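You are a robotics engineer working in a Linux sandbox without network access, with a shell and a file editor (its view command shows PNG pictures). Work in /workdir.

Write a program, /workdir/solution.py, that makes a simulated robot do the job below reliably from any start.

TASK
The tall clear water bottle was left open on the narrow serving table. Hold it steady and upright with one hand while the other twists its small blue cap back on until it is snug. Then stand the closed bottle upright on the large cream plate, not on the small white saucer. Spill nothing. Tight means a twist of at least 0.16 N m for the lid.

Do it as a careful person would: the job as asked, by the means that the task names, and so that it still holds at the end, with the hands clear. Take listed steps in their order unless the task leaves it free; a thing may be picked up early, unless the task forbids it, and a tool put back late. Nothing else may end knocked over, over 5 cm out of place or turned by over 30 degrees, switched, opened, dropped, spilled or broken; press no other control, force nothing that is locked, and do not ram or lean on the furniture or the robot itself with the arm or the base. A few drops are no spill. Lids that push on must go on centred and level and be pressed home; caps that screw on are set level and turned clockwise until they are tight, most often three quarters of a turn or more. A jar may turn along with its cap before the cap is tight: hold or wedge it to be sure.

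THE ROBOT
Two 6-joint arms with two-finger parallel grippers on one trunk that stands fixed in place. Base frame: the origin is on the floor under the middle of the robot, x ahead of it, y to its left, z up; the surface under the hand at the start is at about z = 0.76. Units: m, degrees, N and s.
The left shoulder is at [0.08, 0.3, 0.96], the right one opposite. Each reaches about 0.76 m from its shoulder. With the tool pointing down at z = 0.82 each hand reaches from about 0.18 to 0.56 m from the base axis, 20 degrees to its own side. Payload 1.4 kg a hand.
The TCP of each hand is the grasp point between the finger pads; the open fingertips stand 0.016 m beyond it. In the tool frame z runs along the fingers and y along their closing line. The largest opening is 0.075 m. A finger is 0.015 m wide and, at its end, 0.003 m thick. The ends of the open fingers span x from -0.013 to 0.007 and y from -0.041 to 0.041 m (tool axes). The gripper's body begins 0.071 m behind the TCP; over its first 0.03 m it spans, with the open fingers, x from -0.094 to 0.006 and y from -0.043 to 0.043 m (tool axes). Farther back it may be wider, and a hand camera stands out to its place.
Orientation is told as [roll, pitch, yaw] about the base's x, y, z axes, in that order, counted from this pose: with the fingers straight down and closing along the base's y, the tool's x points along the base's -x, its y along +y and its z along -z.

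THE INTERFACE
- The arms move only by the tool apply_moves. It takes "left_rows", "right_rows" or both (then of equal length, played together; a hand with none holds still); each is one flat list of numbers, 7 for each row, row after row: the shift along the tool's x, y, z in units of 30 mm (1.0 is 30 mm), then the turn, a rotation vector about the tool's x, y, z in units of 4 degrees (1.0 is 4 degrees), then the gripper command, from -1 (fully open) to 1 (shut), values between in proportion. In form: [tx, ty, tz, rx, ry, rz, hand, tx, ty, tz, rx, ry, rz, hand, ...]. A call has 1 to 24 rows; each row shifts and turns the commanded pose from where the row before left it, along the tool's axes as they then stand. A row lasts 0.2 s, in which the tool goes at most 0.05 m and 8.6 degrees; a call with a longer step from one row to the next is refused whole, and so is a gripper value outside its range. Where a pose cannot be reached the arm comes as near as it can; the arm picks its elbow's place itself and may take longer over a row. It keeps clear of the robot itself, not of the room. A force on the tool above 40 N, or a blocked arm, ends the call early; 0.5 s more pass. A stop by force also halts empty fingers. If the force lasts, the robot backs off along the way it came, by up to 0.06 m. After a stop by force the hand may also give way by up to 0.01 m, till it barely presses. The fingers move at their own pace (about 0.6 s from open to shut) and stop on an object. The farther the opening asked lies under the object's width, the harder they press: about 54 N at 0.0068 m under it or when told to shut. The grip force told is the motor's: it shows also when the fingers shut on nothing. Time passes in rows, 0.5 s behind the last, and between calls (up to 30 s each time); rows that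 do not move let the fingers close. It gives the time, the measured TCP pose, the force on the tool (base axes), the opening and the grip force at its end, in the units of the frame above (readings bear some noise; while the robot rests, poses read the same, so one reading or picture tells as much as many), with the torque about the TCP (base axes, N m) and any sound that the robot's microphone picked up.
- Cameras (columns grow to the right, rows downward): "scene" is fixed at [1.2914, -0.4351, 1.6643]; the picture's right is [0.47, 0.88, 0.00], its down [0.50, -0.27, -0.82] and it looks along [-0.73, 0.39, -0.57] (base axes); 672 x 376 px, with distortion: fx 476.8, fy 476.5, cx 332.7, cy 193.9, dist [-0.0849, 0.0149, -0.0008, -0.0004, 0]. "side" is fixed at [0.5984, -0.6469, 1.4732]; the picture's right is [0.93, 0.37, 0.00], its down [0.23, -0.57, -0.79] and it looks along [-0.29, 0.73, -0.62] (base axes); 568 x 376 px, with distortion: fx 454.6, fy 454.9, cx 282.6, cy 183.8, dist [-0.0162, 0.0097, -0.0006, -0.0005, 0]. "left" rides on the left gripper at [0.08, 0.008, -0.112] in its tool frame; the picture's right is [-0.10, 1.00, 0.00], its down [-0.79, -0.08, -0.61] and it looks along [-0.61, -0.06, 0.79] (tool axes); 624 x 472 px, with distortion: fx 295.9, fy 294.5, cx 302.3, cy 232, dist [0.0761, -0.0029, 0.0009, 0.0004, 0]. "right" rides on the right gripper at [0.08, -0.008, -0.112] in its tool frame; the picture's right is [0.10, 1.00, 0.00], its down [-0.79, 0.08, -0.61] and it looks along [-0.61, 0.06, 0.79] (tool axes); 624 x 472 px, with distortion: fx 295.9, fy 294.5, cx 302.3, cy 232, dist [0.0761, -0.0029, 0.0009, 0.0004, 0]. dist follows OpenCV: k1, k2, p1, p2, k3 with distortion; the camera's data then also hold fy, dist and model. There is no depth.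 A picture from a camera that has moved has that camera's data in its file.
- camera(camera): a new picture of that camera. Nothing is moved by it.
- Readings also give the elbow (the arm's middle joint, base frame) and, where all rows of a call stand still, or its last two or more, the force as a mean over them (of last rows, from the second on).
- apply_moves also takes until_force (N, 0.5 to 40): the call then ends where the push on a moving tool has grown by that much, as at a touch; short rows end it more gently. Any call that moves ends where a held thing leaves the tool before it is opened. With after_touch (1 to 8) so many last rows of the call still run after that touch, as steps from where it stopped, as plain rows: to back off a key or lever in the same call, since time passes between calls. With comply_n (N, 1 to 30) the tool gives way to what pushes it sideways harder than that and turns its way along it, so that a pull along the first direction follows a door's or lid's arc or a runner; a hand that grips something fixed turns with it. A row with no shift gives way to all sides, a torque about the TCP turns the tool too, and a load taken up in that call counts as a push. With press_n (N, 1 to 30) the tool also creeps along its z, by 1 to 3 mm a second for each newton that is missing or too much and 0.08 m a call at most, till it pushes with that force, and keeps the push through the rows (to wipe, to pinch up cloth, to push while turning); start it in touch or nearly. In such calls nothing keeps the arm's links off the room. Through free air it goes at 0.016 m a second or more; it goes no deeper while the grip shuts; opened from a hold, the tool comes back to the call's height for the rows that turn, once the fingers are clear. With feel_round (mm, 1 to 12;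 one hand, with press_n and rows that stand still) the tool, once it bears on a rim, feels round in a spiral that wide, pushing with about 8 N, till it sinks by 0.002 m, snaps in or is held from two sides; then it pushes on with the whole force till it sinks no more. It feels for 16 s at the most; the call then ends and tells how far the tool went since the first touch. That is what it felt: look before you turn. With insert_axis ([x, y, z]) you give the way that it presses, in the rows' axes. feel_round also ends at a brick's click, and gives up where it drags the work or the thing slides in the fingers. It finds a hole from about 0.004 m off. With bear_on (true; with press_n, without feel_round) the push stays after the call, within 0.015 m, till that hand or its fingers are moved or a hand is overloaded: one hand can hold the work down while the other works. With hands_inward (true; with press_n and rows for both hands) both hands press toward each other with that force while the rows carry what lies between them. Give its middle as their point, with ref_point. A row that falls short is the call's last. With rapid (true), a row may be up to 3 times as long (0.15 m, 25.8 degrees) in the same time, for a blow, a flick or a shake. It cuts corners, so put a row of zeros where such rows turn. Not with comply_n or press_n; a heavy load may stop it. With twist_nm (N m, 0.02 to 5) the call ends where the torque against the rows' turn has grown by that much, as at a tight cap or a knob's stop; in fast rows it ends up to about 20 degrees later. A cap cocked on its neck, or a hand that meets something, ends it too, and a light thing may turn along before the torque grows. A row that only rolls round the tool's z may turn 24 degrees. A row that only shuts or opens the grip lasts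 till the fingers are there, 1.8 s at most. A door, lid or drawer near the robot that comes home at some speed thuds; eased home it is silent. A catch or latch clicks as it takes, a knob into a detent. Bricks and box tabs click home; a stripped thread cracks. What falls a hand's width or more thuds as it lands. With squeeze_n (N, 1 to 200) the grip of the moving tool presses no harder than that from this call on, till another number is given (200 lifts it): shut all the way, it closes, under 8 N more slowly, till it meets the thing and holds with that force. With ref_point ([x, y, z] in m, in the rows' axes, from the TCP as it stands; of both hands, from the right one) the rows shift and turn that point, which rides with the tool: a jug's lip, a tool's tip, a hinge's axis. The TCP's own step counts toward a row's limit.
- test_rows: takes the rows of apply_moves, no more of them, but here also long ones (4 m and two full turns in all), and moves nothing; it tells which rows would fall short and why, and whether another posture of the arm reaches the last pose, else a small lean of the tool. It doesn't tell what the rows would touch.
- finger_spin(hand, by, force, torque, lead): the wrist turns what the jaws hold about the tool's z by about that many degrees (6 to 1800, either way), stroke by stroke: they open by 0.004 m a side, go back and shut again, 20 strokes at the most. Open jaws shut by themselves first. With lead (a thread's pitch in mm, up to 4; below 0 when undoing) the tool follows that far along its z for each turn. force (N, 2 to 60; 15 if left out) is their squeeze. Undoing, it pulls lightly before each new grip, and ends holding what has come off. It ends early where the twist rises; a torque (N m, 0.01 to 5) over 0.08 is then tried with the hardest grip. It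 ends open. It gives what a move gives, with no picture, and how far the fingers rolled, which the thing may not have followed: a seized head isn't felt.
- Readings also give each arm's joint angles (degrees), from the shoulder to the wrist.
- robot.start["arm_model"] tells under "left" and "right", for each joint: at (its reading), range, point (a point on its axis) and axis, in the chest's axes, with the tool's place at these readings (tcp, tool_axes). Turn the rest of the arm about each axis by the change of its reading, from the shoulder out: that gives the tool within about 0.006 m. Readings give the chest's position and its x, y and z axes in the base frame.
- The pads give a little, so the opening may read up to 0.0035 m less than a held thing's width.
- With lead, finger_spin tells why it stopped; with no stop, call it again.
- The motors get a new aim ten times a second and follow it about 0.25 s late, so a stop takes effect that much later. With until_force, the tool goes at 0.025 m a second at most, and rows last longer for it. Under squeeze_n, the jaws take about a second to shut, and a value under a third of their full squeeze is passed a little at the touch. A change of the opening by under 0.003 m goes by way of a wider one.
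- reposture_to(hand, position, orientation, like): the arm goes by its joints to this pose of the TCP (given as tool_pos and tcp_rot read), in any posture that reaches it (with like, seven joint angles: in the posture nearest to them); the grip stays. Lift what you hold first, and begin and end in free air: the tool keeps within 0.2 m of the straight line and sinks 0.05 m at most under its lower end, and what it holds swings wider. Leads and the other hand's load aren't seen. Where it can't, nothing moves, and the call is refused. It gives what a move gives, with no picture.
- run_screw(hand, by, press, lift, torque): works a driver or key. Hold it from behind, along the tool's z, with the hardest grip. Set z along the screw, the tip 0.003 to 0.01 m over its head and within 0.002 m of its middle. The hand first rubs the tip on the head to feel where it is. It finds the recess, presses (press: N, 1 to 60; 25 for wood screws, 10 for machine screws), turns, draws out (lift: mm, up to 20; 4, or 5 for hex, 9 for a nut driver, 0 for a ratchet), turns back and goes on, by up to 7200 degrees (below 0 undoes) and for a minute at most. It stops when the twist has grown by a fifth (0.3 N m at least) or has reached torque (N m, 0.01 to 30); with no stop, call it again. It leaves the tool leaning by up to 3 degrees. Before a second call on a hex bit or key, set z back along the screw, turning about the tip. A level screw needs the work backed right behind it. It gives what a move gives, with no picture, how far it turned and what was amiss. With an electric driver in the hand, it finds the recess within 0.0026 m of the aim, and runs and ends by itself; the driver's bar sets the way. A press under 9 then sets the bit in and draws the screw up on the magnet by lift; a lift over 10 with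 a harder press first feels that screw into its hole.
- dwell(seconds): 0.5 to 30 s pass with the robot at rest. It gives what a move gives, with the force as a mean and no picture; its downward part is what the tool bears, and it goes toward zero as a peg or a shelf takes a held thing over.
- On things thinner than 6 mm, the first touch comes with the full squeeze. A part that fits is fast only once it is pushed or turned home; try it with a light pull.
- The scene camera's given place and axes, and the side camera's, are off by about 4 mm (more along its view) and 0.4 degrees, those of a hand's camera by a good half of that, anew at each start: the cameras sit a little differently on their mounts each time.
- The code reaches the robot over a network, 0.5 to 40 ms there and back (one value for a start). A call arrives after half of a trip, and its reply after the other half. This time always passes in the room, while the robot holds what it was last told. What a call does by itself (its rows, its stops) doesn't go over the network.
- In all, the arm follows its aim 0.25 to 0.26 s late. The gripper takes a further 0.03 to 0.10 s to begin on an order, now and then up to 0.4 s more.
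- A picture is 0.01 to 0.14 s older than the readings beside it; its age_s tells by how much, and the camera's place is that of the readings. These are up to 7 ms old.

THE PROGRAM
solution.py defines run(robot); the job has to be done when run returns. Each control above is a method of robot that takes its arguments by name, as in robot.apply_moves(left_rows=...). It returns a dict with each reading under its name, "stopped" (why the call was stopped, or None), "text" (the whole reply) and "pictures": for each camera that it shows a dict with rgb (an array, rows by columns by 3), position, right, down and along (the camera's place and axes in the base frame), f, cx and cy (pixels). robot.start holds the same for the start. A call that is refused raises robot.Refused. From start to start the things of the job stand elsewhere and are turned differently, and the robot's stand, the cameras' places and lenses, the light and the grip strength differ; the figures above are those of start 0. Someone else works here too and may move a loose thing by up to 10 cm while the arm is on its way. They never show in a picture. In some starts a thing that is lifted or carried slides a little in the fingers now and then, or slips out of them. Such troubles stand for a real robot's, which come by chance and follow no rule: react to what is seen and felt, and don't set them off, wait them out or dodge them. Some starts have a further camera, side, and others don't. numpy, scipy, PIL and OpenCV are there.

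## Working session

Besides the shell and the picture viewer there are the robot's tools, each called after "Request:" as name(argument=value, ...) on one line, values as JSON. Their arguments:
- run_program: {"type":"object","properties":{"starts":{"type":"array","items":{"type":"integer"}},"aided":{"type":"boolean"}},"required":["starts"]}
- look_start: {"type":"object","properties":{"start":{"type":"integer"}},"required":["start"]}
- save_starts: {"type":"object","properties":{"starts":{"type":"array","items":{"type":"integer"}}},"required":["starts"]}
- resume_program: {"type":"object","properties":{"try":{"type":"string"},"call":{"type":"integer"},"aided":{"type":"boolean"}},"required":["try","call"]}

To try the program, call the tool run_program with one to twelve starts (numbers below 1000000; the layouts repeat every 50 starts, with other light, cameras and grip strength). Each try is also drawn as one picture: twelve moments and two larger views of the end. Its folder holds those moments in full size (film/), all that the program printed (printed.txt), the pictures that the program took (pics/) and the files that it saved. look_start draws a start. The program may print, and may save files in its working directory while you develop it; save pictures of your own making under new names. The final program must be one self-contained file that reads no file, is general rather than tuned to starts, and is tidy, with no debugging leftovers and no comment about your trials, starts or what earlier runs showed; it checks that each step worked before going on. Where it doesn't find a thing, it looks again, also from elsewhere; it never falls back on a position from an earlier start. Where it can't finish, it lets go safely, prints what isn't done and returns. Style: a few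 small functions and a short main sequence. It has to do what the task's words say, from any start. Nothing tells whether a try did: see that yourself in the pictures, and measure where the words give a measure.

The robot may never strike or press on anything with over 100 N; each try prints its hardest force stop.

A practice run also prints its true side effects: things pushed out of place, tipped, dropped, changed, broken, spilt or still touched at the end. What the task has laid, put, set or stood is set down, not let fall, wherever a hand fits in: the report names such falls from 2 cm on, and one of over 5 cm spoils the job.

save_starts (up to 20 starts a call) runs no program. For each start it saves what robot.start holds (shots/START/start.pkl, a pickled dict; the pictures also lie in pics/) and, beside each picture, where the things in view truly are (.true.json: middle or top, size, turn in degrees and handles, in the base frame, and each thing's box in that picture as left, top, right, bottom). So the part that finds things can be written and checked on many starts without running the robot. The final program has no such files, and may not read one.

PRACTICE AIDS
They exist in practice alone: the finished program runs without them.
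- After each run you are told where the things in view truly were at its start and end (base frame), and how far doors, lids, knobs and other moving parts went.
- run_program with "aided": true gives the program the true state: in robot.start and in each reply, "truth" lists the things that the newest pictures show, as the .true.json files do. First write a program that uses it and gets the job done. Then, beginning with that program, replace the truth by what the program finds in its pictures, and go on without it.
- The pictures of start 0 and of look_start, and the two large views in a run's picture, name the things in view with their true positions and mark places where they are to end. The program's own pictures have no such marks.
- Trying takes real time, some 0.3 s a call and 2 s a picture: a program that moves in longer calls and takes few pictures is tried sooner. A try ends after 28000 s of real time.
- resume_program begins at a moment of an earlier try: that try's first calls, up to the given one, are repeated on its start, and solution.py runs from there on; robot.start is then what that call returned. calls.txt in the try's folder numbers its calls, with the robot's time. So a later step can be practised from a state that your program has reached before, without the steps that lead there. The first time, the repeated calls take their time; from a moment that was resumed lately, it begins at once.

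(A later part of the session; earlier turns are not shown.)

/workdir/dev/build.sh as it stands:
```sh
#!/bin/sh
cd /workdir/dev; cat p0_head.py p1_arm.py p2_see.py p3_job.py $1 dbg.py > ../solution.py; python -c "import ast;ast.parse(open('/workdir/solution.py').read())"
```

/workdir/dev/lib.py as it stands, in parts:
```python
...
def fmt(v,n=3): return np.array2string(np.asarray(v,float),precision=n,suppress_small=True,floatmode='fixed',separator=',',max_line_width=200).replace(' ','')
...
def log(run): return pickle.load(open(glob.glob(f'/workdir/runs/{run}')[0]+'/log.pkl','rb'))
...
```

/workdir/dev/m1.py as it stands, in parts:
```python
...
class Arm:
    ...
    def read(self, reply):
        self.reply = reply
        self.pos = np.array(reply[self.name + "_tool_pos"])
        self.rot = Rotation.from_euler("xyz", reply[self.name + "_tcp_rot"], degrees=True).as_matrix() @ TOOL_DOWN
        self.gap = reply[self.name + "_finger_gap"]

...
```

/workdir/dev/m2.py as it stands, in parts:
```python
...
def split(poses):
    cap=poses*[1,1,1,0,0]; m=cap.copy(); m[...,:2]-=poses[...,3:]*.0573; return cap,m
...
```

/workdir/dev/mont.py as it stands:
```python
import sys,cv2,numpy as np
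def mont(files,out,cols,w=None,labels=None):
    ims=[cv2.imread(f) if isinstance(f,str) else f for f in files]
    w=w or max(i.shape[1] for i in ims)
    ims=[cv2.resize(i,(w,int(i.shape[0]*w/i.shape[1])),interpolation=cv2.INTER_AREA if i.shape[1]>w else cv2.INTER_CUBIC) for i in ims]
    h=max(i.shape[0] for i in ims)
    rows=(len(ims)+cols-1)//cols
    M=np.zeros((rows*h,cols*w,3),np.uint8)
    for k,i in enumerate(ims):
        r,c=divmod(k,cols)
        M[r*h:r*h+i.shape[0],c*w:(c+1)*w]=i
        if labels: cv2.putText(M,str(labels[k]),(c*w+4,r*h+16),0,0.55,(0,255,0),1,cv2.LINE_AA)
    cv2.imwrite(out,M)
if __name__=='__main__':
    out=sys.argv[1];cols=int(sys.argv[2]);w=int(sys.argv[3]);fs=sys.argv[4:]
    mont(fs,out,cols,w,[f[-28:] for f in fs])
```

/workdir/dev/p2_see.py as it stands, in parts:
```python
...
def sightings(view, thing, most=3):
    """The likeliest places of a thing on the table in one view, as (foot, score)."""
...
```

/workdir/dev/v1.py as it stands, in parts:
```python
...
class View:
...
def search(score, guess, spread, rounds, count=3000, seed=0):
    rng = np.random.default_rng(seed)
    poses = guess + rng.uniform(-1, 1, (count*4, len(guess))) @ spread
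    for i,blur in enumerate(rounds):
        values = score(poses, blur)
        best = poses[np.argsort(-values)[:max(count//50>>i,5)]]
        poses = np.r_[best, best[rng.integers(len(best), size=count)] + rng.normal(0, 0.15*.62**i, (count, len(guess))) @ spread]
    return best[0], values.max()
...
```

View /workdir/dev/o.png

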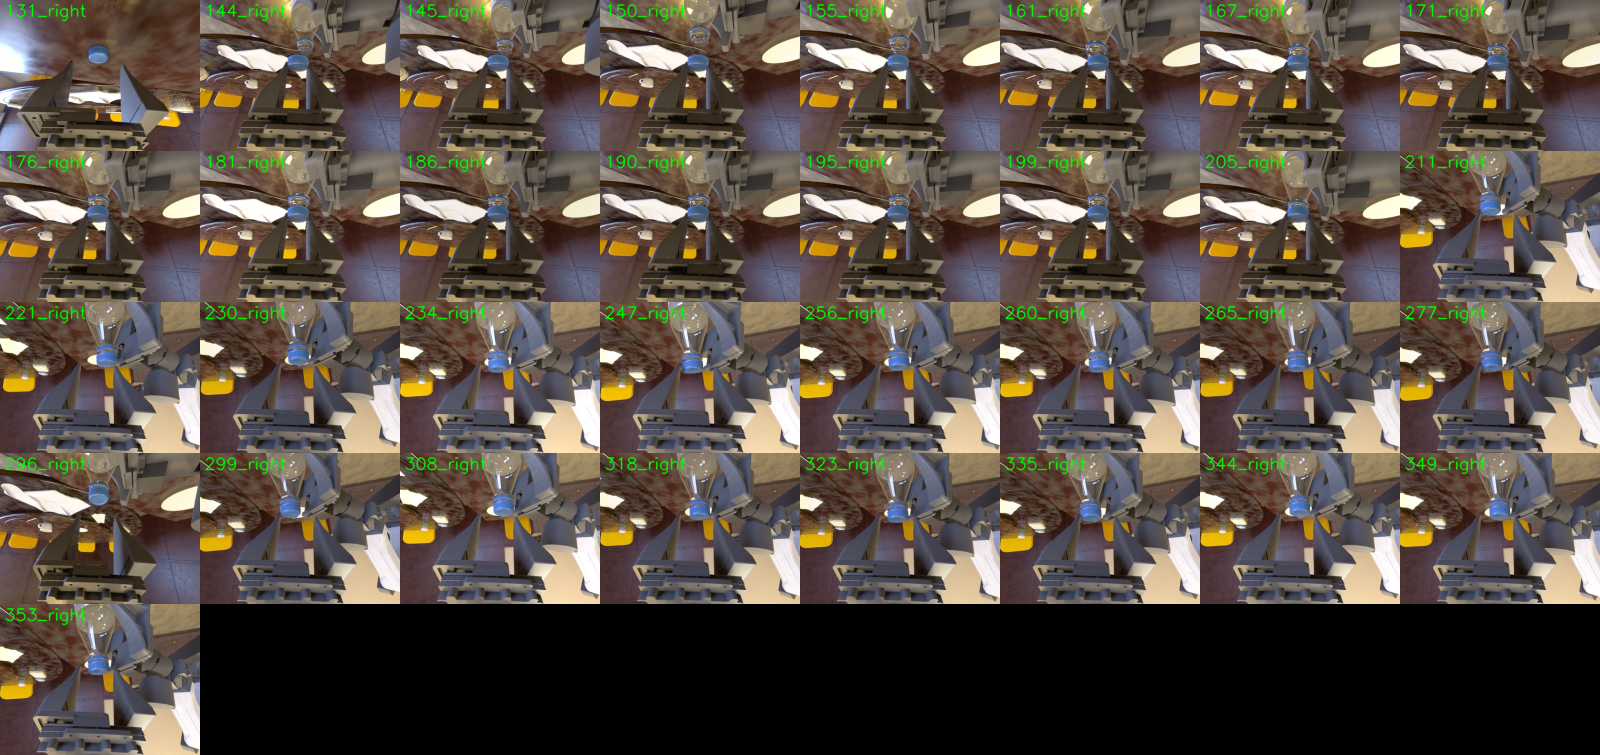

